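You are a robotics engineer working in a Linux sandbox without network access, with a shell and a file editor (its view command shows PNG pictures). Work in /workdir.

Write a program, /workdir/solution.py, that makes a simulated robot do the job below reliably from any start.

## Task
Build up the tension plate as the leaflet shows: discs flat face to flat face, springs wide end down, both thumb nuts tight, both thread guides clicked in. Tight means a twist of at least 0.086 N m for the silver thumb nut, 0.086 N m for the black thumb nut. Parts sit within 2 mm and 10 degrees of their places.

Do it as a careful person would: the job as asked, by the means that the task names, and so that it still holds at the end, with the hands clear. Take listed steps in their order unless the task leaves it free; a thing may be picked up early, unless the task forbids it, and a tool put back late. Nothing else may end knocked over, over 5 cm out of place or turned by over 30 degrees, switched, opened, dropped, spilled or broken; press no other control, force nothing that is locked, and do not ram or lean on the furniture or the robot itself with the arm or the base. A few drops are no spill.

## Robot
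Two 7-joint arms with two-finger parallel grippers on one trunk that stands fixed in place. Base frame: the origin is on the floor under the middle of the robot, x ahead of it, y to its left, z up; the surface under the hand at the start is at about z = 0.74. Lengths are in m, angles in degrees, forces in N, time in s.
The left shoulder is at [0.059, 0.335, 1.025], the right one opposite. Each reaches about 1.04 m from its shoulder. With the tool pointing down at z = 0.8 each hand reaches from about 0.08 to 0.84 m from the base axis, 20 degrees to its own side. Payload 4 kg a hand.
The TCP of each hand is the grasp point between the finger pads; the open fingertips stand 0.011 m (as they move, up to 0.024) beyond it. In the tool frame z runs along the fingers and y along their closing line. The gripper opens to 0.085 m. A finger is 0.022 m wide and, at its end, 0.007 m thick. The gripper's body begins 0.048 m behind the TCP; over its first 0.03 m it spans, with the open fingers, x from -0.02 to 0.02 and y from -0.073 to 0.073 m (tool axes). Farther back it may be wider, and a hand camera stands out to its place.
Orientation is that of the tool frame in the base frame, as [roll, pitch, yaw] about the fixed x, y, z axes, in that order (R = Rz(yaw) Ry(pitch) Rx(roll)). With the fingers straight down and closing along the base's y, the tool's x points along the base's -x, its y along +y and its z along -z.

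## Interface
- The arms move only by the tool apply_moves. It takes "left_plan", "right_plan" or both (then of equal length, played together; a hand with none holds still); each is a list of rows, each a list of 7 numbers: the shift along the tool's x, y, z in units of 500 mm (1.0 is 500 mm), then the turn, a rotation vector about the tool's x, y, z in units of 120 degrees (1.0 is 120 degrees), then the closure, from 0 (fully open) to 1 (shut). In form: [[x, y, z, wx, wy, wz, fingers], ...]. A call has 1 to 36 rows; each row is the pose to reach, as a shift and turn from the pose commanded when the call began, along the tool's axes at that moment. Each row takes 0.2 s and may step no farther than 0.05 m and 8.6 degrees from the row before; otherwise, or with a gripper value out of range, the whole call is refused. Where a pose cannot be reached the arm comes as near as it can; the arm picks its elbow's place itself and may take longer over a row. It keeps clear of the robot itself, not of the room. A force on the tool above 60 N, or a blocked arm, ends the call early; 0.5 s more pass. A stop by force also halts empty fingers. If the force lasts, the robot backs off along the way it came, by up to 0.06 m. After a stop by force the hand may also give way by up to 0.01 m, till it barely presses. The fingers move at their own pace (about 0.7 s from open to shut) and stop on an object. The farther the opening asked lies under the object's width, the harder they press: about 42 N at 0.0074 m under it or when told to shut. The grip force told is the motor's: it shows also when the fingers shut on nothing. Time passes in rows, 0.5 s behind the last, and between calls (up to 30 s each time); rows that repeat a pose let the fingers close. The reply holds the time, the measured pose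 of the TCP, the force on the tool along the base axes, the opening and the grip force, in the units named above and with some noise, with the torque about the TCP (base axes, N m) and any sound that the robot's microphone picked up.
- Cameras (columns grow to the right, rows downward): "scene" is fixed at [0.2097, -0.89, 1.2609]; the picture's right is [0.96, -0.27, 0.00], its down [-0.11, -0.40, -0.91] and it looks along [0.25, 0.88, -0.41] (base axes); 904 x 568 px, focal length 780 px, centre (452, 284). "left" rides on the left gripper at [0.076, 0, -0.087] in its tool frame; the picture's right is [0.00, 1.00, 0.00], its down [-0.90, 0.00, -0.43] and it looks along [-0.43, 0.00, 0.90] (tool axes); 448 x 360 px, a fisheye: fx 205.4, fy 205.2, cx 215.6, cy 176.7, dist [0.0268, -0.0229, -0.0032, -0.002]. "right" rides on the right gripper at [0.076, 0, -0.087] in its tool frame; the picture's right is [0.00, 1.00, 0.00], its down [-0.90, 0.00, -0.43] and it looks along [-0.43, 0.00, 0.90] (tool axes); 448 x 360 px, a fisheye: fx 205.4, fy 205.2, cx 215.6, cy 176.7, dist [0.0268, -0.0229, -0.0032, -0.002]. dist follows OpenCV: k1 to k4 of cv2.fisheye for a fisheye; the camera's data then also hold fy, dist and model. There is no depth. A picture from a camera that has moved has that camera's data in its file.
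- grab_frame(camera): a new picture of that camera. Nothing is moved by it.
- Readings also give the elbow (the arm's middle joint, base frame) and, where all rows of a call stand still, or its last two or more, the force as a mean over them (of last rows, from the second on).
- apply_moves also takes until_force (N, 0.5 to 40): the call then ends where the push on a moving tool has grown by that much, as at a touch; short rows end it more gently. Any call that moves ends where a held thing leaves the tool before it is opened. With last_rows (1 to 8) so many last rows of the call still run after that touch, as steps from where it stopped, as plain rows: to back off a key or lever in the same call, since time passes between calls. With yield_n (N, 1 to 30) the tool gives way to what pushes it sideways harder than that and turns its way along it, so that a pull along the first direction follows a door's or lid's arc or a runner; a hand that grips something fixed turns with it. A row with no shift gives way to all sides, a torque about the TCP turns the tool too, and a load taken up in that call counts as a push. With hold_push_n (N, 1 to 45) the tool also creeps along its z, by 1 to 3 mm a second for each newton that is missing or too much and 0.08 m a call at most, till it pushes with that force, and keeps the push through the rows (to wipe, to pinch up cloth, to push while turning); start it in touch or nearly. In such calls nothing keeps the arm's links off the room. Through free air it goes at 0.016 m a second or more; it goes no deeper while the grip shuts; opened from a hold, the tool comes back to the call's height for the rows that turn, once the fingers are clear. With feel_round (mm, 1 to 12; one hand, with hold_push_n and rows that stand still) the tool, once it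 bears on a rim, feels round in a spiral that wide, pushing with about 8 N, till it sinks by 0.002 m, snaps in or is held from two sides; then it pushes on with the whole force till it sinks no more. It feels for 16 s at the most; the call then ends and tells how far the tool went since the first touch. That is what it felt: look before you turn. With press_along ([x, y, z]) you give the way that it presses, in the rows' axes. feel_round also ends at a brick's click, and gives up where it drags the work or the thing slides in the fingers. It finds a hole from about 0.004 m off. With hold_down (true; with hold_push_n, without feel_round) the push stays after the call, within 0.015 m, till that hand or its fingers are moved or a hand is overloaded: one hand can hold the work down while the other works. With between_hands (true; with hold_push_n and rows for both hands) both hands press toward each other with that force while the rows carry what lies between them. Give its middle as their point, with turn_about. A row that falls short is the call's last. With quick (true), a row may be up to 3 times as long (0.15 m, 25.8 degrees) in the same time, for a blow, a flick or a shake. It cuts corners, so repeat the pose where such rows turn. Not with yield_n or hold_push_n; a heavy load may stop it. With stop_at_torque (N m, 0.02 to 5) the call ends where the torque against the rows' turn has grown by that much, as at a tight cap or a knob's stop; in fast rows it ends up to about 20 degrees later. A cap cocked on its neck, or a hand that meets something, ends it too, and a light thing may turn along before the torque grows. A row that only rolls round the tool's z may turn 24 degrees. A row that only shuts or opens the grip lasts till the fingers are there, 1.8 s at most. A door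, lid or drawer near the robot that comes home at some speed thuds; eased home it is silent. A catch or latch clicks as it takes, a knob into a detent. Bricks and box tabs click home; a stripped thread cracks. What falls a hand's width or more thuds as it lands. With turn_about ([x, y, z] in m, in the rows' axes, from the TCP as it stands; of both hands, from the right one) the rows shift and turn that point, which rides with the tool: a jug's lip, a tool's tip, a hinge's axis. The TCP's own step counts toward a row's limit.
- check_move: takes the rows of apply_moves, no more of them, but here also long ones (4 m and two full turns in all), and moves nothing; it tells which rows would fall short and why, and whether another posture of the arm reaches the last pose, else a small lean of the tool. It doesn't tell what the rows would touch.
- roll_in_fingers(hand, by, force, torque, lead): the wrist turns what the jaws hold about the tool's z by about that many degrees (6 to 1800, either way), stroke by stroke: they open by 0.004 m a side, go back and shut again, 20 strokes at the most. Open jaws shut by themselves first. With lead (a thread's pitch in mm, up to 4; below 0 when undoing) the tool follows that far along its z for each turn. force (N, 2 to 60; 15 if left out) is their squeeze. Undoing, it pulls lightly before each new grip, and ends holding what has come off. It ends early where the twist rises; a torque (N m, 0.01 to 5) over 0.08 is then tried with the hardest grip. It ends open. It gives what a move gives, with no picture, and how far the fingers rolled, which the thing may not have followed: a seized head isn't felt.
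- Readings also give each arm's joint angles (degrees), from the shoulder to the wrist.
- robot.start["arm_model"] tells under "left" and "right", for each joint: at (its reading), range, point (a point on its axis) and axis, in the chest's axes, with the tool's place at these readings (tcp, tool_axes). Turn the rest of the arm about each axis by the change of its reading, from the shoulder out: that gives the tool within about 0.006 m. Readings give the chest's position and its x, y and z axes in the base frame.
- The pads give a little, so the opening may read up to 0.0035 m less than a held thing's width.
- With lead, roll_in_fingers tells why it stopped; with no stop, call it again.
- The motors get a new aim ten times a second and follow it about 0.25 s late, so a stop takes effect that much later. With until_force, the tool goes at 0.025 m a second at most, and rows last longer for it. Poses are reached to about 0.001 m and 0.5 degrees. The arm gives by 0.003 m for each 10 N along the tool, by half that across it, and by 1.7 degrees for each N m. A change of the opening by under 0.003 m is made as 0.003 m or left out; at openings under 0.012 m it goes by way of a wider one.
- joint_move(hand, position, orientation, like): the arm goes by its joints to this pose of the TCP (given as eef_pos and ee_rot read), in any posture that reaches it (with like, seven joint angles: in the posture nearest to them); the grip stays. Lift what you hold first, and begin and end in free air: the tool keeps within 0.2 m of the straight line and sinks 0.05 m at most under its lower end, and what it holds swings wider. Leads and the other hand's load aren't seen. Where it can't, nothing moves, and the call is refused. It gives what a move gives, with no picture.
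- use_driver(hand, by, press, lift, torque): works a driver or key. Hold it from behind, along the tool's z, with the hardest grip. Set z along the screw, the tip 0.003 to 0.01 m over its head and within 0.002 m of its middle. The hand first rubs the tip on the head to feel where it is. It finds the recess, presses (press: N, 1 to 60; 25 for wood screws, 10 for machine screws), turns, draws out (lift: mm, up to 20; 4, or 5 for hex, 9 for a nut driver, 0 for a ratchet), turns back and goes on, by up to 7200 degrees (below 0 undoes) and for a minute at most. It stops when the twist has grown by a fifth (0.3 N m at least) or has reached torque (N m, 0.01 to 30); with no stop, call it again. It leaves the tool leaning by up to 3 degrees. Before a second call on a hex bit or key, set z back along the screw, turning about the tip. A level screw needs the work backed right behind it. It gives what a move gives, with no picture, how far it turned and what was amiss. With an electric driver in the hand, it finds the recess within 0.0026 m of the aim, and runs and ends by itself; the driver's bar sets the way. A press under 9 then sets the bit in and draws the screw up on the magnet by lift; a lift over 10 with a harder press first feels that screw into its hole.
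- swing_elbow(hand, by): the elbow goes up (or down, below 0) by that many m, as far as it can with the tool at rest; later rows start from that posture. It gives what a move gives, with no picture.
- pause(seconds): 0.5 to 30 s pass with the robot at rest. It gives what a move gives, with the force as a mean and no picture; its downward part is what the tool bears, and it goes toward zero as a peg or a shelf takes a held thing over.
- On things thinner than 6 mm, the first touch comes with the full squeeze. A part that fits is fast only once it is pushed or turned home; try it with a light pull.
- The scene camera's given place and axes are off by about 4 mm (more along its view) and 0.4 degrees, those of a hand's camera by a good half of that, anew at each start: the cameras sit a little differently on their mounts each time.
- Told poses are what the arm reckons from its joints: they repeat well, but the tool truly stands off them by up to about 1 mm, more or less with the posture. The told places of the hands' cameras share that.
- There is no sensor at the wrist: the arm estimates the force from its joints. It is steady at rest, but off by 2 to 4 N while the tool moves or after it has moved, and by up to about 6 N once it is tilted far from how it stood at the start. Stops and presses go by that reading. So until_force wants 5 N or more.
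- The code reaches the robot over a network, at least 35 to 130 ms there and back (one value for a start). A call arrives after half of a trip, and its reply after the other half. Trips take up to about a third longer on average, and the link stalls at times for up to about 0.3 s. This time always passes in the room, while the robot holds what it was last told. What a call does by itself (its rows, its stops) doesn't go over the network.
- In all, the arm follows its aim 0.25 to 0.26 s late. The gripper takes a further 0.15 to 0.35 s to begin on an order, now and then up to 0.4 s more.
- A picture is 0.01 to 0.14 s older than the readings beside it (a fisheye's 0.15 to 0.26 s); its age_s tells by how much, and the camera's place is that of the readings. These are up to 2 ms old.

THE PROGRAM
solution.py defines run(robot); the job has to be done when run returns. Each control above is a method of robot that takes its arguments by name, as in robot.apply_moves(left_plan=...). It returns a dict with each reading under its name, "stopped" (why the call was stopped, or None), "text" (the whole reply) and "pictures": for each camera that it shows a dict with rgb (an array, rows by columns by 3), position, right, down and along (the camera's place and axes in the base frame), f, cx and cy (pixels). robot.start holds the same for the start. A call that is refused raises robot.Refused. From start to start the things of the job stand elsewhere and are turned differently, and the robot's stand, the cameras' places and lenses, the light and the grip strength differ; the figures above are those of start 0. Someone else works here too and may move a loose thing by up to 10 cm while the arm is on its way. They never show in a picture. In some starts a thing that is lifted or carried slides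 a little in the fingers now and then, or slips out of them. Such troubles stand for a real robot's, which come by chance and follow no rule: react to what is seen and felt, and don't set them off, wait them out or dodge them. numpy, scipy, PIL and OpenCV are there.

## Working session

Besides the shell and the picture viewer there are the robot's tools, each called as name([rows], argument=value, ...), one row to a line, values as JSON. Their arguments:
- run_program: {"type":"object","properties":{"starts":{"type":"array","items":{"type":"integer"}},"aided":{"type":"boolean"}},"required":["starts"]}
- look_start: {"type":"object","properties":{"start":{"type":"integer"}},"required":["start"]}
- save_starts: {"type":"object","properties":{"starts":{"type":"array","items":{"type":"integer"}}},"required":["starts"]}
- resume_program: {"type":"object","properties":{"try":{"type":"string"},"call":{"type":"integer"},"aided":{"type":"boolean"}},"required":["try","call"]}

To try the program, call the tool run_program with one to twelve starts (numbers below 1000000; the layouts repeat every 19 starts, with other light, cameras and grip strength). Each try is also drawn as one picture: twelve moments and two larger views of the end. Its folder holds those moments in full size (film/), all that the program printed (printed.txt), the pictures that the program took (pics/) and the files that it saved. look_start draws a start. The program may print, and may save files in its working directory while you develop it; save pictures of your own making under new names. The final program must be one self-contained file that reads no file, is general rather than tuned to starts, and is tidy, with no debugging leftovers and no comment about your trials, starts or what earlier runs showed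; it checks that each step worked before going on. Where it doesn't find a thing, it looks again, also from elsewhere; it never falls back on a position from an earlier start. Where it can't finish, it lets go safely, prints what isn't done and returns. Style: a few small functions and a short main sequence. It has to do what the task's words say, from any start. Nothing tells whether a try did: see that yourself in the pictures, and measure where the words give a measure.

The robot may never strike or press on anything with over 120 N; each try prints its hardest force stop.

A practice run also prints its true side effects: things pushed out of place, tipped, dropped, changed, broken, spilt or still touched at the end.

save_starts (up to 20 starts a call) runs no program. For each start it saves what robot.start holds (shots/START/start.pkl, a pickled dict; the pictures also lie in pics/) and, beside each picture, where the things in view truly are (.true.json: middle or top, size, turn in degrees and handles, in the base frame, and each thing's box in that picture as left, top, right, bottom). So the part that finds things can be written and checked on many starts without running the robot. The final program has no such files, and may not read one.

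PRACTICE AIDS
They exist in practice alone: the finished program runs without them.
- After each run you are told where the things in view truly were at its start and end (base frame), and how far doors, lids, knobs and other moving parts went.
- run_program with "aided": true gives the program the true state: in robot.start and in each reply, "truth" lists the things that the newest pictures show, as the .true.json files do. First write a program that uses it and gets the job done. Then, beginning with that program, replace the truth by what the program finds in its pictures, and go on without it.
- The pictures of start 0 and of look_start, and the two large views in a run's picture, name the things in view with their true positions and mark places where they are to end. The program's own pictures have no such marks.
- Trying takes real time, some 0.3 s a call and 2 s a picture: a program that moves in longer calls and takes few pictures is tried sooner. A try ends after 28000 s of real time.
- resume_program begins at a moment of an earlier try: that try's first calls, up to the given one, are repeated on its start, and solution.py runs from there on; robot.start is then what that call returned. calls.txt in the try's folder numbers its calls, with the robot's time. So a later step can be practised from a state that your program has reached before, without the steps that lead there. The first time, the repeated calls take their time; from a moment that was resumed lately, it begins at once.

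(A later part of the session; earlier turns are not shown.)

View /workdir/v/a.png

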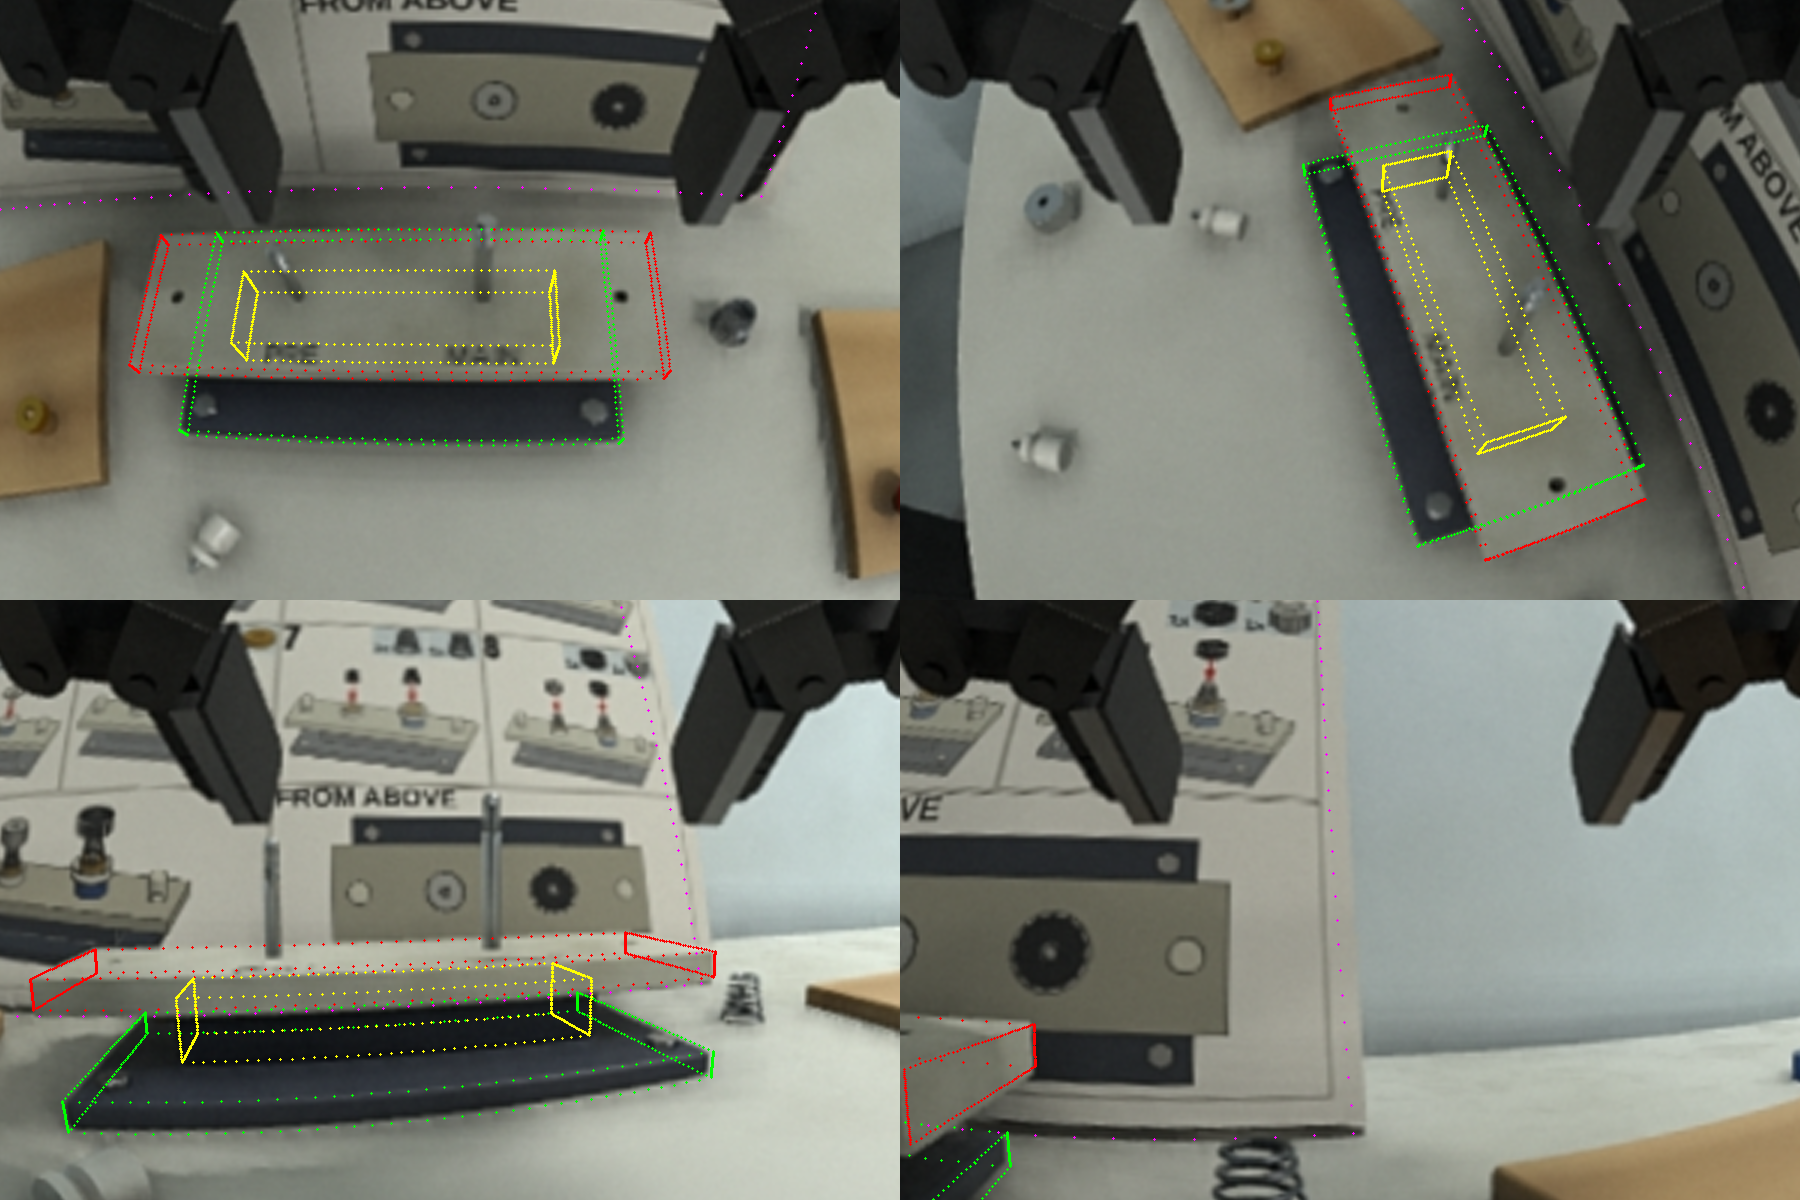

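```bash
cd /workdir; mkdir -p src; cat > src/10_base.py <<'E'
"""Builds up the thread tension plate in the leaflet's order, finding everything with the hand cameras."""
from dataclasses import dataclass, field
from itertools import product

import cv2
import numpy as np
from scipy import ndimage, optimize
from scipy.spatial.transform import Rotation

MM = 0.001
UP = np.array([0.0, 0.0, 1.0])
TABLE_Z = 0.74
FULL_OPEN = 85.3 * MM
SIDES = {"left": 1, "right": -1}


class Trouble(Exception):
    """A step that could not be done."""


def about(axis, degrees):
    return Rotation.from_euler(axis, degrees, degrees=True).as_matrix()


def tool_axes(yaw, tilt=0.0):
    """Fingers down, camera toward the robot; then leant away from the camera by tilt and turned by yaw."""
    return about("z", yaw) @ about("y", -tilt) @ np.diag([-1.0, 1.0, -1.0])


def unit(v):
    return v / (np.linalg.norm(v, axis=-1, keepdims=True) + 1e-12)


def grid(xs, ys, zs):
    return np.stack(np.meshgrid(xs, ys, zs, indexing="ij"), -1).reshape(-1, 3).astype(float)


@dataclass
class Frame:
    """A place on the table and a turn about the vertical."""
    origin: np.ndarray
    yaw: float

    def world(self, local):
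        return self.origin + np.asarray(local) @ about("z", self.yaw).T

    def local(self, world):
        return (np.asarray(world) - self.origin) @ about("z", self.yaw)

E
cat > src/20_view.py <<'E'

# ---------------------------------------------------------------- pictures

GRIPPER_OUTLINE = np.array([[10, 360], [20, 295], [52, 238], [92, 234], [126, 196], [156, 196], [158, 238], [142, 276],
                            [152, 283], [278, 283], [288, 276], [272, 238], [272, 196], [304, 196], [338, 234],
                            [376, 238], [412, 295], [422, 360]])


class View:
    """One fisheye picture with the place of its camera."""

    def __init__(self, picture, axes, mount):
        self.picture, self.tool = picture, axes
        self.rgb = picture["rgb"].astype(np.float32)
        self.log = np.log(cv2.GaussianBlur(self.rgb, (0, 0), 0.6) + 8)
        self.grey = self.log.mean(2)
        rows, columns = np.indices(self.grey.shape)
        self.free = (np.hypot(columns - picture["cx"], rows - picture["cy"]) < 1.0 * picture["f"]).astype(np.float32)
        cv2.fillPoly(self.free, [GRIPPER_OUTLINE], 0)
        self.remount(mount)

    def remount(self, mount):
        """Corrects the told place of the camera by a shift and a turn along the tool's axes."""
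        told = np.array([self.picture[k] for k in ("right", "down", "along")], float)
        self.eye = self.picture["position"] + self.tool @ mount[:3]
        self.axes = told @ Rotation.from_rotvec(self.tool @ mount[3:]).as_matrix().T

    def project(self, points):
        p, q = self.picture, (points - self.eye) @ self.axes.T
        radius = np.hypot(q[..., 0], q[..., 1]) + 1e-12
        angle = np.arctan2(radius, q[..., 2])
        bent = np.where(angle < 1.3, angle * np.polyval([*p["dist"][::-1], 1], angle ** 2), 9) / radius
        return q[..., :2] * bent[..., None] * [p["f"], p["fy"]] + [p["cx"], p["cy"]]

    def sample(self, image, points):
        """The image's values where the points show."""
        pixels = self.project(points).astype(np.float32)
        flat = pixels.reshape(-1, 2)
        padded = np.pad(flat, ((0, -len(flat) % 1024), (0, 0))).reshape(-1, 1024, 2)
        values = cv2.remap(image, padded, None, cv2.INTER_LINEAR)
        return values.reshape(-1, *image.shape[2:])[:len(flat)].reshape(pixels.shape[:-1] + image.shape[2:])

    def shows(self, points):
        return self.sample(self.free, points) > 0.99

E
cat > src/30_hand.py <<'E'

# ---------------------------------------------------------------- motion

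class Hand:
    """One arm, moved by absolute poses: a place, a yaw and a tilt."""

    def __init__(self, robot, name):
        self.robot, self.name, self.side = robot, name, SIDES[name]
        self.reply, self.opening, self.mount = robot.start, FULL_OPEN, np.zeros(6)
        self.yaw = self.tilt = 0.0
        self.take_up()

    def read(self, key):
        return self.reply[f"{self.name}_{key}"]

    @property
    def place(self):
        return np.array(self.read("eef_pos"))

    @property
    def axes(self):
        return about("xyz", self.read("ee_rot"))

    def take_up(self):
        """Starts over from the measured pose where the commanded one is no longer known."""
        self.aim, self.aim_axes, self.settled = self.place, self.axes, 0

    def call(self, control, **arguments):
        self.reply = getattr(self.robot, control)(hand=self.name, **arguments)
        self.take_up()
        return self.reply

    def rows(self, poses):
        closure = float(np.clip(1 - self.opening / FULL_OPEN, 0, 1))
        return [[*((place - self.aim) @ self.aim_axes / 0.5),
                 *(Rotation.from_matrix(self.aim_axes.T @ axes).as_rotvec(degrees=True) / 120), closure]
                for place, axes in poses]

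    def play(self, poses, **options):
        """Runs the poses as one call and tells whether the last was reached."""
        self.reply = self.robot.apply_moves(**{f"{self.name}_plan": self.rows(poses)}, **options)
        self.aim, self.aim_axes = poses[-1]
        miss, twist = self.place - self.aim, Rotation.from_matrix(self.axes @ self.aim_axes.T)
        if self.reply["stopped"] or np.linalg.norm(miss) > 3 * MM or twist.magnitude() > np.radians(1.5):
            self.take_up()
            return False
        self.settled += 1
        share = 1 / min(self.settled + 1, 6)
        self.aim = self.aim + share * miss
        self.aim_axes = Rotation.from_rotvec(share * twist.as_rotvec()).as_matrix() @ self.aim_axes
        return True

    def path(self, place, yaw, tilt, step):
        rest = Rotation.from_matrix(tool_axes(self.yaw, self.tilt).T @ self.aim_axes).as_rotvec()
        turn = np.hypot(yaw - self.yaw, tilt - self.tilt) + np.degrees(np.linalg.norm(rest))
        count = int(max(np.linalg.norm(place - self.aim) / step, turn / 8)) + 1
        return [(self.aim + s * (place - self.aim),
                 tool_axes(self.yaw + s * (yaw - self.yaw), self.tilt + s * (tilt - self.tilt))
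                 @ Rotation.from_rotvec((1 - s) * rest).as_matrix()) for s in np.arange(1, count + 1) / count]

    def go(self, place, yaw=None, tilt=None, step=40 * MM, rest=2, **options):
        """A straight move; tells whether the pose was reached."""
        yaw, tilt = self.yaw if yaw is None else yaw, self.tilt if tilt is None else tilt
        poses = self.path(np.asarray(place, float), yaw, tilt, step)
        calls = [poses[i:i + 20] for i in range(0, len(poses), 20)]
        calls[-1] = calls[-1] + [poses[-1]] * rest
        for part in calls:
            if not self.play(part, **options):
                self.find_angles(part[-1][1], (yaw + self.yaw) / 2)
                return False
        self.yaw, self.tilt = yaw, tilt
        return True

    def find_angles(self, _, near):
        closing = self.axes[:, 1]
        self.yaw = near + (np.degrees(np.arctan2(-closing[0], closing[1])) - near + 180) % 360 - 180
        forward = about("z", -self.yaw) @ self.axes[:, 2]
        self.tilt = np.degrees(np.arctan2(forward[0], -forward[2]))

    def fingers(self, opening):
        self.opening = opening
        self.play([(self.aim, self.aim_axes)] * 3)
        return self.read("width")

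    def look(self):
        picture = self.robot.grab_frame(camera=self.name)["pictures"][self.name]
        return View(picture, self.axes, self.mount)

    def go_home(self):
        """Brings the arm into its working posture, elbow up and out, beside the work."""
        place, yaw = [0.34, 0.26 * self.side, 1.0], 20.0 * self.side
        angles = Rotation.from_matrix(tool_axes(yaw)).as_euler("xyz", degrees=True)
        self.call("joint_move", position=place, orientation=list(angles), like=[-20, 10, -30, 105, 10, 70, 130])
        self.yaw, self.tilt = yaw, 0.0

E
cat > src/40_bench.py <<'E'

# ---------------------------------------------------------------- the fixed things

PLATE_TOP = 34 * MM
HOLES = np.array([[0, 82, 34], [0, -82, 34]]) * MM


def contrast(views, images, frames, inside, outside):
    """For each frame: by how much the images are higher at a pattern's inside points than at its outside ones."""
    angles = np.radians(frames[:, 2])[:, None]
    total = np.zeros(len(frames))
    for view, image in zip(views, images):
        means, shares = [], []
        for x, y, z in (inside.T, outside.T):
            points = np.stack([frames[:, :1] + x * np.cos(angles) - y * np.sin(angles),
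                               frames[:, 1:2] + x * np.sin(angles) + y * np.cos(angles), TABLE_Z + z + 0 * angles], -1)
            value, shown = np.moveaxis(view.sample(np.dstack([image * view.free, view.free]), points), -1, 0)
            means.append(value.sum(1) / (shown.sum(1) + 1e-6))
            shares.append(shown.mean(1))
        total += (means[0] - means[1]) * np.minimum(*shares)
    return total / len(views)


def fit_pattern(views, images, frames, inside, outside, step):
    """The best of the frames (x, y, yaw) for a pattern, refined on ever finer grids; also its contrast."""
    for _ in range(6):
        scores = np.concatenate([contrast(views, images, frames[i:i + 4000], inside, outside)
                                 for i in range(0, len(frames), 4000)])
        best, step = frames[scores.argmax()], np.asarray(step) / 2
        frames = best + grid(*[np.arange(-2, 3)] * 3) * step
    return Frame(np.array([best[0], best[1], TABLE_Z]), best[2]), scores.max()


def darkness(view):
    """1 where the picture is far darker than the table, 0 where it is about as light."""
    return np.clip((np.percentile(view.grey[view.free > 0], 70) - view.grey - 0.3) / 0.5, 0, 1).astype(np.float32)


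def find_plate(views):
    """The plate, by the dark ledge of its base between the light table and the light top."""
    along = np.linspace(-81, 81, 12)
    ledge = grid([-42, -37, -32], along, [8]) * MM
    around = np.vstack([grid([-51], along, [0]), grid([-24], along, [34]), grid([-42, -38, -34, -30], [-91, 91], [0])]) * MM
    frames = grid(np.arange(0.36, 0.70, 0.004), np.arange(-0.2, 0.25, 0.008), [-10, -5, 0, 5, 10])
    return fit_pattern(views, [darkness(v) for v in views], frames, ledge, around, [0.004, 0.008, 5])


def find_hole(view, place, reach):
    """The middle of the small dark hole near a place on the plate's top, or None."""
    steps = np.arange(-reach - 5 * MM, reach + 5 * MM, 0.25 * MM)
    points = (place + grid(steps, steps, [0])).reshape(len(steps), len(steps), 3)
    patch = view.sample(view.rgb, points).mean(2)
    spot = ndimage.gaussian_filter(patch, 5) / ndimage.median_filter(patch[::4, ::4], 11).repeat(4, 0).repeat(4, 1)[:len(patch), :len(patch)]
    inner = np.linalg.norm(points - place, axis=-1) < reach
    centre = points[inner][spot[inner].argmin()]
    for _ in range(3):
        distance = np.linalg.norm(points - centre, axis=-1)
        ring = (distance > 3.8 * MM) & (distance < 5 * MM)
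        level = np.median(patch[ring])
        weight = np.clip(0.85 * level - patch, 0, None) * (distance < 3.8 * MM)
        centre = np.average(points.reshape(-1, 3), 0, weight.ravel() + 1e-9)
    clean = patch[ring].std() < 0.12 * level and patch[distance < 1 * MM].mean() < 0.7 * level
    return centre if clean and view.shows(points[ring]).all() else None


def fit_mount(sightings, plate):
    """Solves for the camera's mount and the plate's frame from (view, hole number, pixel) sightings."""
    def errors(x):
        holes = Frame(x[6:9], x[9]).world(HOLES)
        for view, _, _ in sightings:
            view.remount(x[:6])
        return np.concatenate([view.project(holes[k]) - pixel for view, k, pixel in sightings]
                              + [x[:3] / (20 * MM), x[3:6] / 0.03])
    fit = optimize.least_squares(errors, np.r_[np.zeros(6), plate.origin, plate.yaw], loss="soft_l1", f_scale=0.3,
                                 x_scale=[MM] * 9 + [0.3])
    return fit.x[:6], Frame(fit.x[6:9], fit.x[9]), errors(fit.x)[:-6]


def calibrate(hand, plate):
    """Looks at the plate's two holes from all sides; sets the hand's mount and its own frame of the plate."""
    views = []
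    for x, y, z, yaw, tilt in ((-40, 0, 140, 0, 0), (-10, 45, 115, 0, 0), (-10, -45, 115, 0, 0), (0, 0, 125, 0, 25),
                               (-60, 0, 120, 45, 0), (-30, 0, 130, 90, 0), (-60, 0, 130, 135, 0), (-60, 0, 125, 180, 0),
                               (-40, 0, 125, 180, -25)):
        hand.go(plate.world(np.array([x, y * hand.side, z]) * MM), yaw * hand.side, tilt)
        views.append(hand.look())
    for reach in (9 * MM, 3 * MM):
        found = [(view, k, find_hole(view, hole, reach)) for view in views for k, hole in enumerate(plate.world(HOLES))]
        sightings = [(view, k, view.project(centre)) for view, k, centre in found if centre is not None]
        hand.mount, plate, errors = fit_mount(sightings, plate)
        for view in views:
            view.remount(hand.mount)
    LOG("calib", hand.name, len(sightings), hand.mount * 1000, plate, errors.std())
    hand.plate = plate
    return views

E
cat > dev_head.py <<'E'
import pickle as _pk, time as _time, traceback as _tb
np.set_printoptions(precision=4, suppress=True, linewidth=200)
_LOGF = []
def LOG(*a):
    if not _LOGF: _LOGF.append(open("log.txt", "a"))
    print(*a, file=_LOGF[0], flush=True)
TRUTH = {}
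class Spy:
    def __init__(s, r): s.r, s.start, s.Refused, s.n = r, r.start, r.Refused, 0
    def __getattr__(s, k):
        def f(**kw):
            s.n += 1; t = _time.time()
            r = getattr(s.r, k)(**kw)
            for th in r.get("truth", []) or []: TRUTH[th["name"], tuple(th["centre"])] = th
            h = kw.get("hand") or ("left" if "left_plan" in kw else "right" if "right_plan" in kw else None)
            o = {a: b for a, b in kw.items() if "plan" not in a}
            if k == "grab_frame": LOG(f"#{s.n} look", kw["camera"])
            elif h and h + "_eef_pos" in r:
                known = ("time", "left_", "right_", "chest", "left joints", "right joints")
                extra = " | ".join(l for l in r["text"].split("\n") if not l.startswith(known))
                LOG(f"#{s.n} t={r['time']} {k[:5]} {h[0]} n={len(kw.get(h+'_plan',[]))}", o or "", r[h + "_eef_pos"], r[h + "_ee_rot"], "F", r[h + "_force"], "w", r[h + "_width"], r[h + "_grip_force"], "j", [round(a) for a in r[h + "_joint angles"]], extra)
            else: LOG(f"#{s.n}", k, o, r["text"][:300].replace("\n", " | "))
            return r
        return f
def DUMP(name, obj): _pk.dump(obj, open(name + ".pkl", "wb"))
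def RAW(views): return [(v.picture, v.tool, getattr(v, "mount", None)) for v in views]
E
cat > exp_survey.py <<'E'
def run(robot):
    robot = Spy(robot)
    hands = [Hand(robot, n) for n in ("right", "left")]
    over = []
    for h in hands:
        h.go_home(); h.go(h.aim); over.append(h.look())
    plate, score = find_plate(over); LOG("plate", plate, score)
    out = dict(over=RAW(over), plate0=(plate.origin, plate.yaw))
    for h in hands:
        cal = calibrate(h, plate); views = []
        for x, y in ((30, -40), (30, 100), (30, 240), (30, 380), (30,500), (-130, 500), (-130, 380), (-130, 240), (-130, 100), (-130, -40)):
            h.go(plate.world(np.array([x, y * h.side, 150]) * MM), 90 * h.side, 0); views.append(h.look())
        h.go([0.34, 0.36 * h.side, 1.0], 20 * h.side)
        out[h.name] = dict(cal=RAW(cal), survey=RAW(views), mount=h.mount, plate=(h.plate.origin, h.plate.yaw))
    out["truth"] = list(TRUTH.values())
    DUMP("data", out)
E
cat > build.sh <<'E'
#!/bin/bash
# usage: build.sh [experiment file]
cd /workdir; cat src/*.py > lib.py; cat dev_head.py >> lib.py; cp lib.py solution.py; [ -n "$1" ] && cat "$1" >> solution.py; python3 -c "import solution"
E
chmod +x build.sh; ./build.sh exp_survey.py; cat > t1.py <<'E'
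from lib import *
import pickle,time
for i in range(19):
    d=pickle.load(open(f'shots/{i}/start.pkl','rb'))
    V=[View(d['pictures'][h],about('xyz',d[h+'_ee_rot']),np.zeros(6)) for h in('left','right')]
    t=time.time(); f,s=find_plate(V); print(i,f.origin[:2],round(f.yaw,1),round(s,2),round(time.time()-t,1),end=' | ')
E
python3 t1.py
```

```text
0 [ 0.529  -0.0497] 0.6 0.92 0.4 | 1 [0.4785 0.05  ] 0.8 0.93 0.4 | 2 [0.4813 0.001 ] 0.2 0.89 0.4 | 3 [ 0.5286 -0.0495] 1.1 0.85 0.3 | 4 [0.4798 0.05  ] 0.2 0.9 0.4 | 5 [0.4281 0.1008] -1.9 0.74 0.3 | 6 [ 0.5794 -0.0042] 0.2 0.95 0.3 | 7 [ 0.5296 -0.0487] 0.9 0.89 0.4 | 8 [0.528  0.1008] 2.2 0.92 0.3 | 9 [ 0.5808 -0.047 ] 2.8 0.82 0.4 | 10 [0.4799 0.    ] 0.5 0.92 0.3 | 11 [ 0.4805 -0.0495] 0.5 0.94 0.4 | 12 [ 0.5285 -0.052 ] -0.5 0.91 0.7 | 13 [ 0.532  -0.0475] 0.8 0.9 0.6 | 14 [0.4304 0.0445] 1.4 0.74 0.3 | 15 [ 0.526  -0.0977] 0.0 0.95 0.3 | 16 [ 0.4756 -0.0537] 0.0 0.77 0.3 | 17 [0.5321 0.    ] 1.6 0.91 0.5 | 18 [ 0.4254 -0.0497] 0.3 0.74 0.5 | 
```

run_program(starts=[5,18], aided=true)

```text
start 5: the program ran to its end; ended at 107 s after 84 calls; force stops 0; side effects: none; picture: runs/005_start5/film.png
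truly, at the start (base frame, m): white felt washer middle [0.354, 0.446, 0.762], turned 92.0 degrees; small tension disc middle [0.355, 0.39, 0.759], turned 92.0 degrees; small tension disc middle [0.357, 0.334, 0.762], turned 92.0 degrees; small spring seat middle [0.358, 0.278, 0.762], turned 92.0 degrees; small beehive spring middle [0.249, 0.424, 0.747], turned -113.0 degrees; blue spacer barrel middle [0.388, 0.071, 0.753], turned -24.0 degrees; red felt washer middle [0.355, -0.032, 0.762], turned 62.0 degrees; large tension disc middle [0.329, -0.082, 0.759], turned 62.0 degrees; large tension disc middle [0.302, -0.131, 0.762], turned 62.0 degrees; large spring seat middle [0.276, -0.18, 0.762], turned 62.0 degrees; large beehive spring middle [0.337, 0.077, 0.749], turned 131.0 degrees; silver thumb nut middle [0.288, 0.375, 0.748], turned -167.0 degrees; thread guide middle [0.33, 0.208, 0.747], turned 116.0 degrees; black thumb nut middle [0.41, -0.138, 0.752], turned -95.0 degrees; thread guide middle [0.444, -0.299, 0.747], turned -46.0 degrees; leaflet middle [0.557, 0.11, 0.887], turned -91.0 degrees
truly, at the end (base frame, m): white felt washer middle [0.354, 0.446, 0.762], turned 92.0 degrees; small tension disc middle [0.355, 0.39, 0.759], turned 92.0 degrees; small tension disc middle [0.357, 0.334, 0.762], turned 92.0 degrees; small spring seat middle [0.358, 0.278, 0.762], turned 92.0 degrees; small beehive spring middle [0.249, 0.424, 0.747], turned -113.0 degrees; blue spacer barrel middle [0.388, 0.071, 0.753], turned -24.0 degrees; red felt washer middle [0.355, -0.032, 0.762], turned 62.0 degrees; large tension disc middle [0.329, -0.082, 0.759], turned 62.0 degrees; large tension disc middle [0.302, -0.131, 0.762], turned 62.0 degrees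; large spring seat middle [0.276, -0.18, 0.762], turned 62.0 degrees; large beehive spring middle [0.337, 0.077, 0.749], turned 131.0 degrees; silver thumb nut middle [0.288, 0.375, 0.748], turned -167.0 degrees; thread guide middle [0.33, 0.208, 0.747], turned 116.0 degrees; black thumb nut middle [0.41, -0.138, 0.752], turned -95.0 degrees; thread guide middle [0.444, -0.299, 0.747], turned -46.0 degrees; peg board middle [0.386, 0.363, 0.752], turned -88.0 degrees

start 18: the program ran to its end; ended at 94 s after 84 calls; force stops 0; side effects: none; picture: runs/005_start18/film.png
truly, at the start (base frame, m): white felt washer middle [0.374, 0.306, 0.762], turned 80.0 degrees; small tension disc middle [0.365, 0.251, 0.759], turned 80.0 degrees; small tension disc middle [0.356, 0.196, 0.762], turned 80.0 degrees; small spring seat middle [0.346, 0.141, 0.762], turned 80.0 degrees; small beehive spring middle [0.366, 0.073, 0.747], turned 36.0 degrees; blue spacer barrel middle [0.304, -0.275, 0.745], turned -161.0 degrees; red felt washer middle [0.416, -0.247, 0.762], turned 79.0 degrees; large tension disc middle [0.406, -0.302, 0.759], turned 79.0 degrees; large tension disc middle [0.395, -0.357, 0.762], turned 79.0 degrees; large spring seat middle [0.384, -0.412, 0.762], turned 79.0 degrees; large beehive spring middle [0.308, -0.002, 0.749], turned -85.0 degrees; silver thumb nut middle [0.244, 0.049, 0.748], turned 65.0 degrees; thread guide middle [0.597, 0.217, 0.747], turned -131.0 degrees; black thumb nut middle [0.483, -0.01, 0.752], turned -100.0 degrees; thread guide middle [0.347, -0.081, 0.747], turned -27.0 degrees; leaflet middle [0.584, -0.05, 0.887], turned -90.0 degrees
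truly, at the end (base frame, m): small tension disc middle [0.356, 0.196, 0.762], turned 80.0 degrees; small spring seat middle [0.346, 0.141, 0.762], turned 80.0 degrees; small beehive spring middle [0.366, 0.073, 0.747], turned 36.0 degrees; blue spacer barrel middle [0.304, -0.275, 0.745], turned -161.0 degrees; red felt washer middle [0.416, -0.247, 0.762], turned 79.0 degrees; large tension disc middle [0.406, -0.302, 0.759], turned 79.0 degrees; large tension disc middle [0.395, -0.357, 0.762], turned 79.0 degrees; large spring seat middle [0.384, -0.412, 0.762], turned 79.0 degrees; large beehive spring middle [0.308, -0.002, 0.749], turned -85.0 degrees; silver thumb nut middle [0.244, 0.049, 0.748], turned 65.0 degrees; black thumb nut middle [0.483, -0.01, 0.752], turned -100.0 degrees; thread guide middle [0.347, -0.081, 0.747], turned -27.0 degrees; peg board middle [0.43, -0.335, 0.752], turned -101.0 degrees; peg board middle [0.39, 0.218, 0.752], turned -100.0 degrees; leaflet middle [0.584, -0.05, 0.887], turned -90.0 degrees
```

```bash
cd /workdir; ls runs; cut -c1-250 runs/*5_start5/log.txt | grep -v look | head -60;  grep -h calib runs/*/log.txt
```

```text
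002_start6
003_start6
004_start0
004_start17
004_start18
004_start5
005_start18
005_start5
#1 t=3.6 joint r n=0 {'hand': 'right', 'position': [0.34, -0.26, 1.0], 'orientation': [np.float64(180.0), np.float64(0.0), np.float64(160.00000000000003)], 'like': [-20, 10, -30, 105, 10, 70, 130]} [0.3403, -0.2604, 0.9999] [179.9, -0.2, 160.1] F [0.
#2 t=4.8 apply r n=3  [0.3398, -0.26, 0.9999] [-179.9, 0.3, 160.2] F [0.8, -1.1, 0.2] w 0.0852 0.2 j [-20, 2, -35, 114, 1, 64, 145] 
#4 t=19.8 joint l n=0 {'hand': 'left', 'position': [0.34, 0.26, 1.0], 'orientation': [np.float64(-180.0), np.float64(0.0), np.float64(-160.00000000000003)], 'like': [-20, 10, -30, 105, 10, 70, 130]} [0.3399, 0.2602, 1.0002] [-179.8, -0.1, -159.8] F [
#5 t=21.0 apply l n=3  [0.34, 0.2601, 1.0002] [179.7, 0.0, -160.3] F [-0.6, 0.0, -0.8] w 0.0852 0.0 j [-20, 2, -35, 114, 2, 65, 145] 
plate Frame(origin=array([0.4285, 0.0965, 0.74  ]), yaw=np.float64(0.0)) 0.823400467634201
#7 t=24.6 apply r n=12  [0.3895, 0.0965, 0.8795] [-180.0, -0.1, 179.7] F [-0.2, -0.8, 1.6] w 0.0852 0.2 j [31, 46, -39, 80, 30, 65, 105] 
#9 t=26.0 apply r n=4  [0.4191, 0.0514, 0.8548] [-180.0, -0.1, 179.7] F [-0.3, -0.2, 1.3] w 0.0852 0.0 j [25, 46, -39, 85, 32, 60, 109] 
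#11 t=27.7 apply r n=5  [0.4191, 0.141, 0.8547] [-180.0, -0.1, 179.7] F [-0.9, -2.0, 1.1] w 0.0852 0.0 j [35, 54, -37, 68, 32, 68, 107] 
#13 t=29.6 apply r n=6  [0.429, 0.0964, 0.8653] [-179.9, 25.0, -180.0] F [-0.3, 0.3, 0.2] w 0.0852 0.0 j [46, 40, -23, 94, 53, 49, 81] 
#15 t=32.0 apply r n=9  [0.3689, 0.0962, 0.8599] [180.0, 0.2, 135.2] F [1.7, -1.9, 1.2] w 0.0852 0.0 j [38, 43, -28, 84, 22, 58, 64] 
#17 t=34.3 apply r n=8  [0.3991, 0.0964, 0.8701] [179.9, 0.1, 90.1] F [-0.1, -1.0, 0.8] w 0.0852 0.1 j [42, 42, -16, 80, 13, 60, 29] 
#19 t=36.5 apply r n=8  [0.3689, 0.0967, 0.8702] [-179.9, 0.1, 44.8] F [0.3, -1.7, 1.5] w 0.0852 0.1 j [51, 39, -5, 84, 4, 57, -12] 
#21 t=38.8 apply r n=8  [0.3685, 0.0961, 0.8647] [-179.8, -0.2, 0.2] F [-0.8, -1.0, 1.3] w 0.0852 0.1 j [58, 39, 6, 86, -5, 56, -50] 
#23 t=40.7 apply r n=6  [0.3887, 0.0967, 0.8649] [-180.0, -25.0, -0.1] F [0.4, -0.8, 0.3] w 0.0852 0.0 j [81, 37, 24, 99, 14, 35, -73] 
calib right 16 [ 0.3812 -0.8305 -2.7153  3.3721 -3.6306 -3.9073] Frame(origin=array([0.4298, 0.0996, 0.7405]), yaw=np.float64(0.06736505494755846)) 0.1310007620229663
#25 t=44.6 apply r n=14  [0.4585, 0.1363, 0.8893] [-179.9, -0.1, 89.7] F [-1.4, -1.8, 0.6] w 0.0852 0.0 j [40, 51, -20, 60, 16, 72, 31] 
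#27 t=46.4 apply r n=6  [0.4589, -0.0036, 0.8903] [-180.0, 0.0, 90.1] F [-0.2, -0.5, 1.4] w 0.0852 0.1 j [26, 38, -22, 85, 16, 60, 38] 
#29 t=48.3 apply r n=6  [0.4585, -0.1435, 0.8909] [-180.0, 0.0, 90.1] F [0.2, -1.1, 0.4] w 0.0852 0.1 j [9, 30, -23, 101, 14, 52, 52] 
#31 t=50.2 apply r n=6  [0.4585, -0.2835, 0.8907] [-180.0, 0.0, 90.1] F [-0.5, 0.3, 1.2] w 0.0852 0.1 j [-11, 26, -23, 108, 13, 49, 71] 
#33 t=52.0 apply r n=6  [0.459, -0.4035, 0.8906] [-180.0, 0.0, 90.1] F [-0.7, 0.8, 1.7] w 0.0852 0.0 j [-27, 26, -22, 107, 13, 49, 88] 
#35 t=54.1 apply r n=7  [0.2985, -0.4028, 0.8902] [179.9, 0.0, 90.1] F [1.0, -0.6, 1.6] w 0.0852 0.1 j [-40, 8, -25, 133, 5, 40, 101] 
#37 t=55.8 apply r n=5  [0.2989, -0.283, 0.8902] [-180.0, 0.1, 90.1] F [0.0, -2.0, 1.2] w 0.0852 0.1 j [-19, 8, -33, 134, 7, 40, 71] 
#39 t=57.6 apply r n=6  [0.2988, -0.1435, 0.8903] [-180.0, 0.0, 90.1] F [0.0, -1.9, -0.2] w 0.0852 0.1 j [8, 17, -36, 124, 14, 43, 36] 
#41 t=59.5 apply r n=6  [0.2992, -0.0032, 0.8896] [-180.0, 0.1, 90.1] F [-0.7, -2.4, 0.1] w 0.0852 0.1 j [30, 28, -33, 107, 20, 51, 17] 
#43 t=61.3 apply r n=6  [0.2988, 0.1365, 0.8895] [-180.0, 0.1, 90.1] F [-1.0, -1.9, 1.3] w 0.0852 0.1 j [46, 41, -30, 83, 22, 62, 10] 
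#45 t=65.4 apply r n=15  [0.3388, -0.3601, 1.0] [-180.0, 0.0, 160.0] F [-0.2, -0.4, 1.9] w 0.0852 0.0 j [-84, 10, -86, 114, 11, 65, 154] 
#46 t=67.6 apply l n=8  [0.3887, 0.0959, 0.8793] [179.7, 0.1, 179.8] F [-0.4, -1.0, -2.0] w 0.0852 0.0 j [7, 31, -41, 108, 26, 51, 119] 
#48 t=69.0 apply l n=4  [0.4186, 0.1417, 0.8551] [-179.9, 0.2, 179.9] F [-4.2, -1.2, -1.2] w 0.0852 0.1 j [0, 34, -39, 110, 29, 47, 125] 
#50 t=70.7 apply l n=5  [0.4186, 0.0519, 0.8543] [180.0, 0.1, 180.0] F [-2.6, 1.0, -1.4] w 0.0852 0.1 j [13, 38, -38, 100, 29, 52, 116] 
#52 t=72.6 apply l n=6  [0.4281, 0.0967, 0.8653] [179.8, 24.8, 179.7] F [-0.8, -1.1, -3.1] w 0.0852 0.1 j [35, 24, -12, 124, 59, 26, 82] 
#54 t=75.1 apply l n=9  [0.3685, 0.0962, 0.8599] [179.8, 0.0, -134.8] F [-1.1, 0.9, -2.3] w 0.0852 0.0 j [20, 28, -23, 112, 16, 43, 83] 
#56 t=77.3 apply l n=8  [0.3985, 0.0966, 0.87] [179.9, -0.1, -89.9] F [-2.0, 0.2, -2.2] w 0.0852 0.0 j [26, 27, -12, 108, 7, 46, 49] 
#58 t=79.6 apply l n=8  [0.3691, 0.0966, 0.87] [179.9, 0.0, -44.9] F [-1.0, -0.7, -3.4] w 0.0852 0.1 j [38, 24, 2, 113, -1, 43, 9] 
#60 t=81.8 apply l n=8  [0.3682, 0.0962, 0.8643] [180.0, -0.2, 0.1] F [-2.2, -0.1, -2.6] w 0.0852 0.1 j [47, 25, 13, 114, -8, 42, -29] 
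#62 t=83.7 apply l n=6  [0.3884, 0.0966, 0.8647] [180.0, -24.9, 0.1] F [-2.5, 0.7, -1.9] w 0.0852 0.2 j [79, 24, 38, 130, 15, 13, -60] 
calib left 16 [-0.5588  1.2107  1.7108 -1.817   1.8341  0.7434] Frame(origin=array([0.4294, 0.0991, 0.7393]), yaw=np.float64(-0.13357579003692807)) 0.15310439632264258
#64 t=87.6 apply l n=14  [0.4584, 0.0566, 0.8898] [-179.9, -0.1, -89.9] F [-0.6, -1.3, -3.4] w 0.0852 0.0 j [16, 36, -28, 92, 19, 57, 39] 
#66 t=89.5 apply l n=6  [0.4587, 0.1973, 0.8904] [-179.9, -0.1, -89.9] F [-1.7, -0.1, -1.5] w 0.0852 0.1 j [-2, 29, -29, 104, 18, 51, 55] 
#68 t=91.3 apply l n=6  [0.4588, 0.3365, 0.8902] [-179.9, -0.1, -89.9] F [-1.6, -0.2, -0.7] w 0.0852 0.1 j [-22, 26, -29, 108, 17, 49, 75] 
#70 t=93.2 apply l n=6  [0.4584, 0.477, 0.8903] [-179.9, 0.0, -90.0] F [-2.7, 0.5, -1.9] w 0.0852 0.1 j [-40, 29, -28, 104, 17, 52, 94] 
#72 t=94.8 apply l n=5  [0.459, 0.5962, 0.8901] [-179.9, 0.0, -89.9] F [-0.3, -1.8, -1.6] w 0.0852 0.0 j [-52, 35, -28, 93, 19, 57, 108] 
#74 t=96.9 apply l n=7  [0.2988, 0.5965, 0.8902] [-179.9, 0.0, -89.9] F [-0.6, 0.2, -1.7] w 0.0852 0.2 j [-72, 22, -30, 116, 15, 46, 123] 
#76 t=98.7 apply l n=6  [0.2983, 0.4764, 0.8898] [-179.9, 0.0, -89.9] F [-0.8, -1.4, -0.5] w 0.0852 0.0 j [-61, 13, -34, 128, 11, 41, 109] 
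#78 t=100.6 apply l n=6  [0.2978, 0.3367, 0.8902] [-179.9, 0.0, -89.9] F [-0.3, 0.7, -1.8] w 0.0852 0.1 j [-40, 8, -42, 134, 9, 39, 82] 
#80 t=102.5 apply l n=6  [0.2978, 0.1965, 0.8903] [-179.9, -0.1, -89.9] F [-1.0, 1.0, -1.3] w 0.0852 0.0 j [-9, 14, -45, 129, 15, 42, 44] 
#82 t=104.3 apply l n=6  [0.2976, 0.0564, 0.8894] [179.9, 0.1, -90.3] F [-2.4, -1.0, -2.8] w 0.0852 0.0 j [17, 26, -42, 114, 23, 48, 18] 
#84 t=107.2 apply l n=11  [0.3404, 0.3603, 0.9998] [179.9, -0.2, -160.1] F [-1.3, -2.1, -2.1] w 0.0852 0.1 j [-69, 46, -110, 114, 42, 87, 108] 
calib right 17 [-3.0055  1.2748 -1.6434  2.721  -4.1121  1.4656] Frame(origin=array([ 0.4301, -0.0496,  0.7412]), yaw=np.float64(0.19186055901748758)) 0.18739164333224592
calib left 16 [-0.102   3.6283 -2.4189 -3.7759 -0.3584  1.28  ] Frame(origin=array([ 0.4297, -0.0495,  0.739 ]), yaw=np.float64(0.12390051711805987)) 0.15356112583570813
calib right 16 [ 0.3812 -0.8305 -2.7153  3.3721 -3.6306 -3.9073] Frame(origin=array([0.4298, 0.0996, 0.7405]), yaw=np.float64(0.06736505494755846)) 0.1310007620229663
calib left 16 [-0.5588  1.2107  1.7108 -1.817   1.8341  0.7434] Frame(origin=array([0.4294, 0.0991, 0.7393]), yaw=np.float64(-0.13357579003692807)) 0.15310439632264258
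```

```bash
cd /workdir; cat > tools.py <<'E'
from lib import *
import pickle,glob,sys
def load(n):
    f=sorted(glob.glob(f'runs/*_start{n}/data.pkl'))[-1]; d=pickle.load(open(f,'rb'))
    for h in SIDES:
        for k in('cal','survey'): d[h][k]=[View(p,t,d[h]['mount']) for p,t,_ in d[h][k]]
        d[h]['plate']=Frame(*d[h]['plate'])
    return d
def ortho(v,c,w,h,z,res):
    P=grid(np.arange(c[0]+h,c[0]-h,-res),np.arange(c[1]+w,c[1]-w,-res),[z]).reshape(len(np.arange(c[0]+h,c[0]-h,-res)),-1,3)
    return v.sample(v.rgb,P),P
def mosaic(V,c,w=.56,h=.2,z=.745,res=.00125):
    best=None
    for v in V:
        im,P=ortho(v,c,w,h,z,res); d=P-v.eye; s=-d[...,2]/(d**2).sum(-1)*v.shows(P)
        if best is None: best=s;out=im
        else: k=s>best; out[k]=im[k]; best=np.maximum(best,s)
    return out
def save(f,im): cv2.imwrite(f,np.clip(im,0,255).astype(np.uint8)[:,:,::-1])
def tile(ims,n):
    H=max(i.shape[0] for i in ims);W=max(i.shape[1] for i in ims)
    ims=[np.pad(i,((0,H-i.shape[0]),(0,W-i.shape[1]),(0,0))) for i in ims]; ims+= [ims[0]*0]*(-len(ims)%n)
    return np.vstack([np.hstack(ims[i:i+n]) for i in range(0,len(ims),n)])
def label(im,t):
    im=np.ascontiguousarray(np.clip(im,0,255).astype(np.uint8)); cv2.putText(im,str(t),(4,16),0,.55,(255,0,0),2); return im
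def crop(v,P,r=30,k=5):
    u=v.project(np.array(P)); M=np.array([[1/k,0,u[0]-r],[0,1/k,u[1]-r]])
    return cv2.warpAffine(v.rgb,M,(int(2*r*k),int(2*r*k)),flags=cv2.INTER_CUBIC|cv2.WARP_INVERSE_MAP),lambda Q:((v.project(np.asarray(Q))-u+r)*k)
E
python3 -c "
from tools import *
a=[];b=[]
for n in (5,18):
    d=load(n); V=d['left']['survey']+d['right']['survey']; a.append(mosaic(V,d['left']['plate'].origin-[.06,0,0]))
V=d['right']['cal']
save('v/a.png',np.vstack([tile(a,2)[:,:1792],tile([V[i].rgb for i in (0,3,5,7)],4)]))
"
```

```text
(no output)
```

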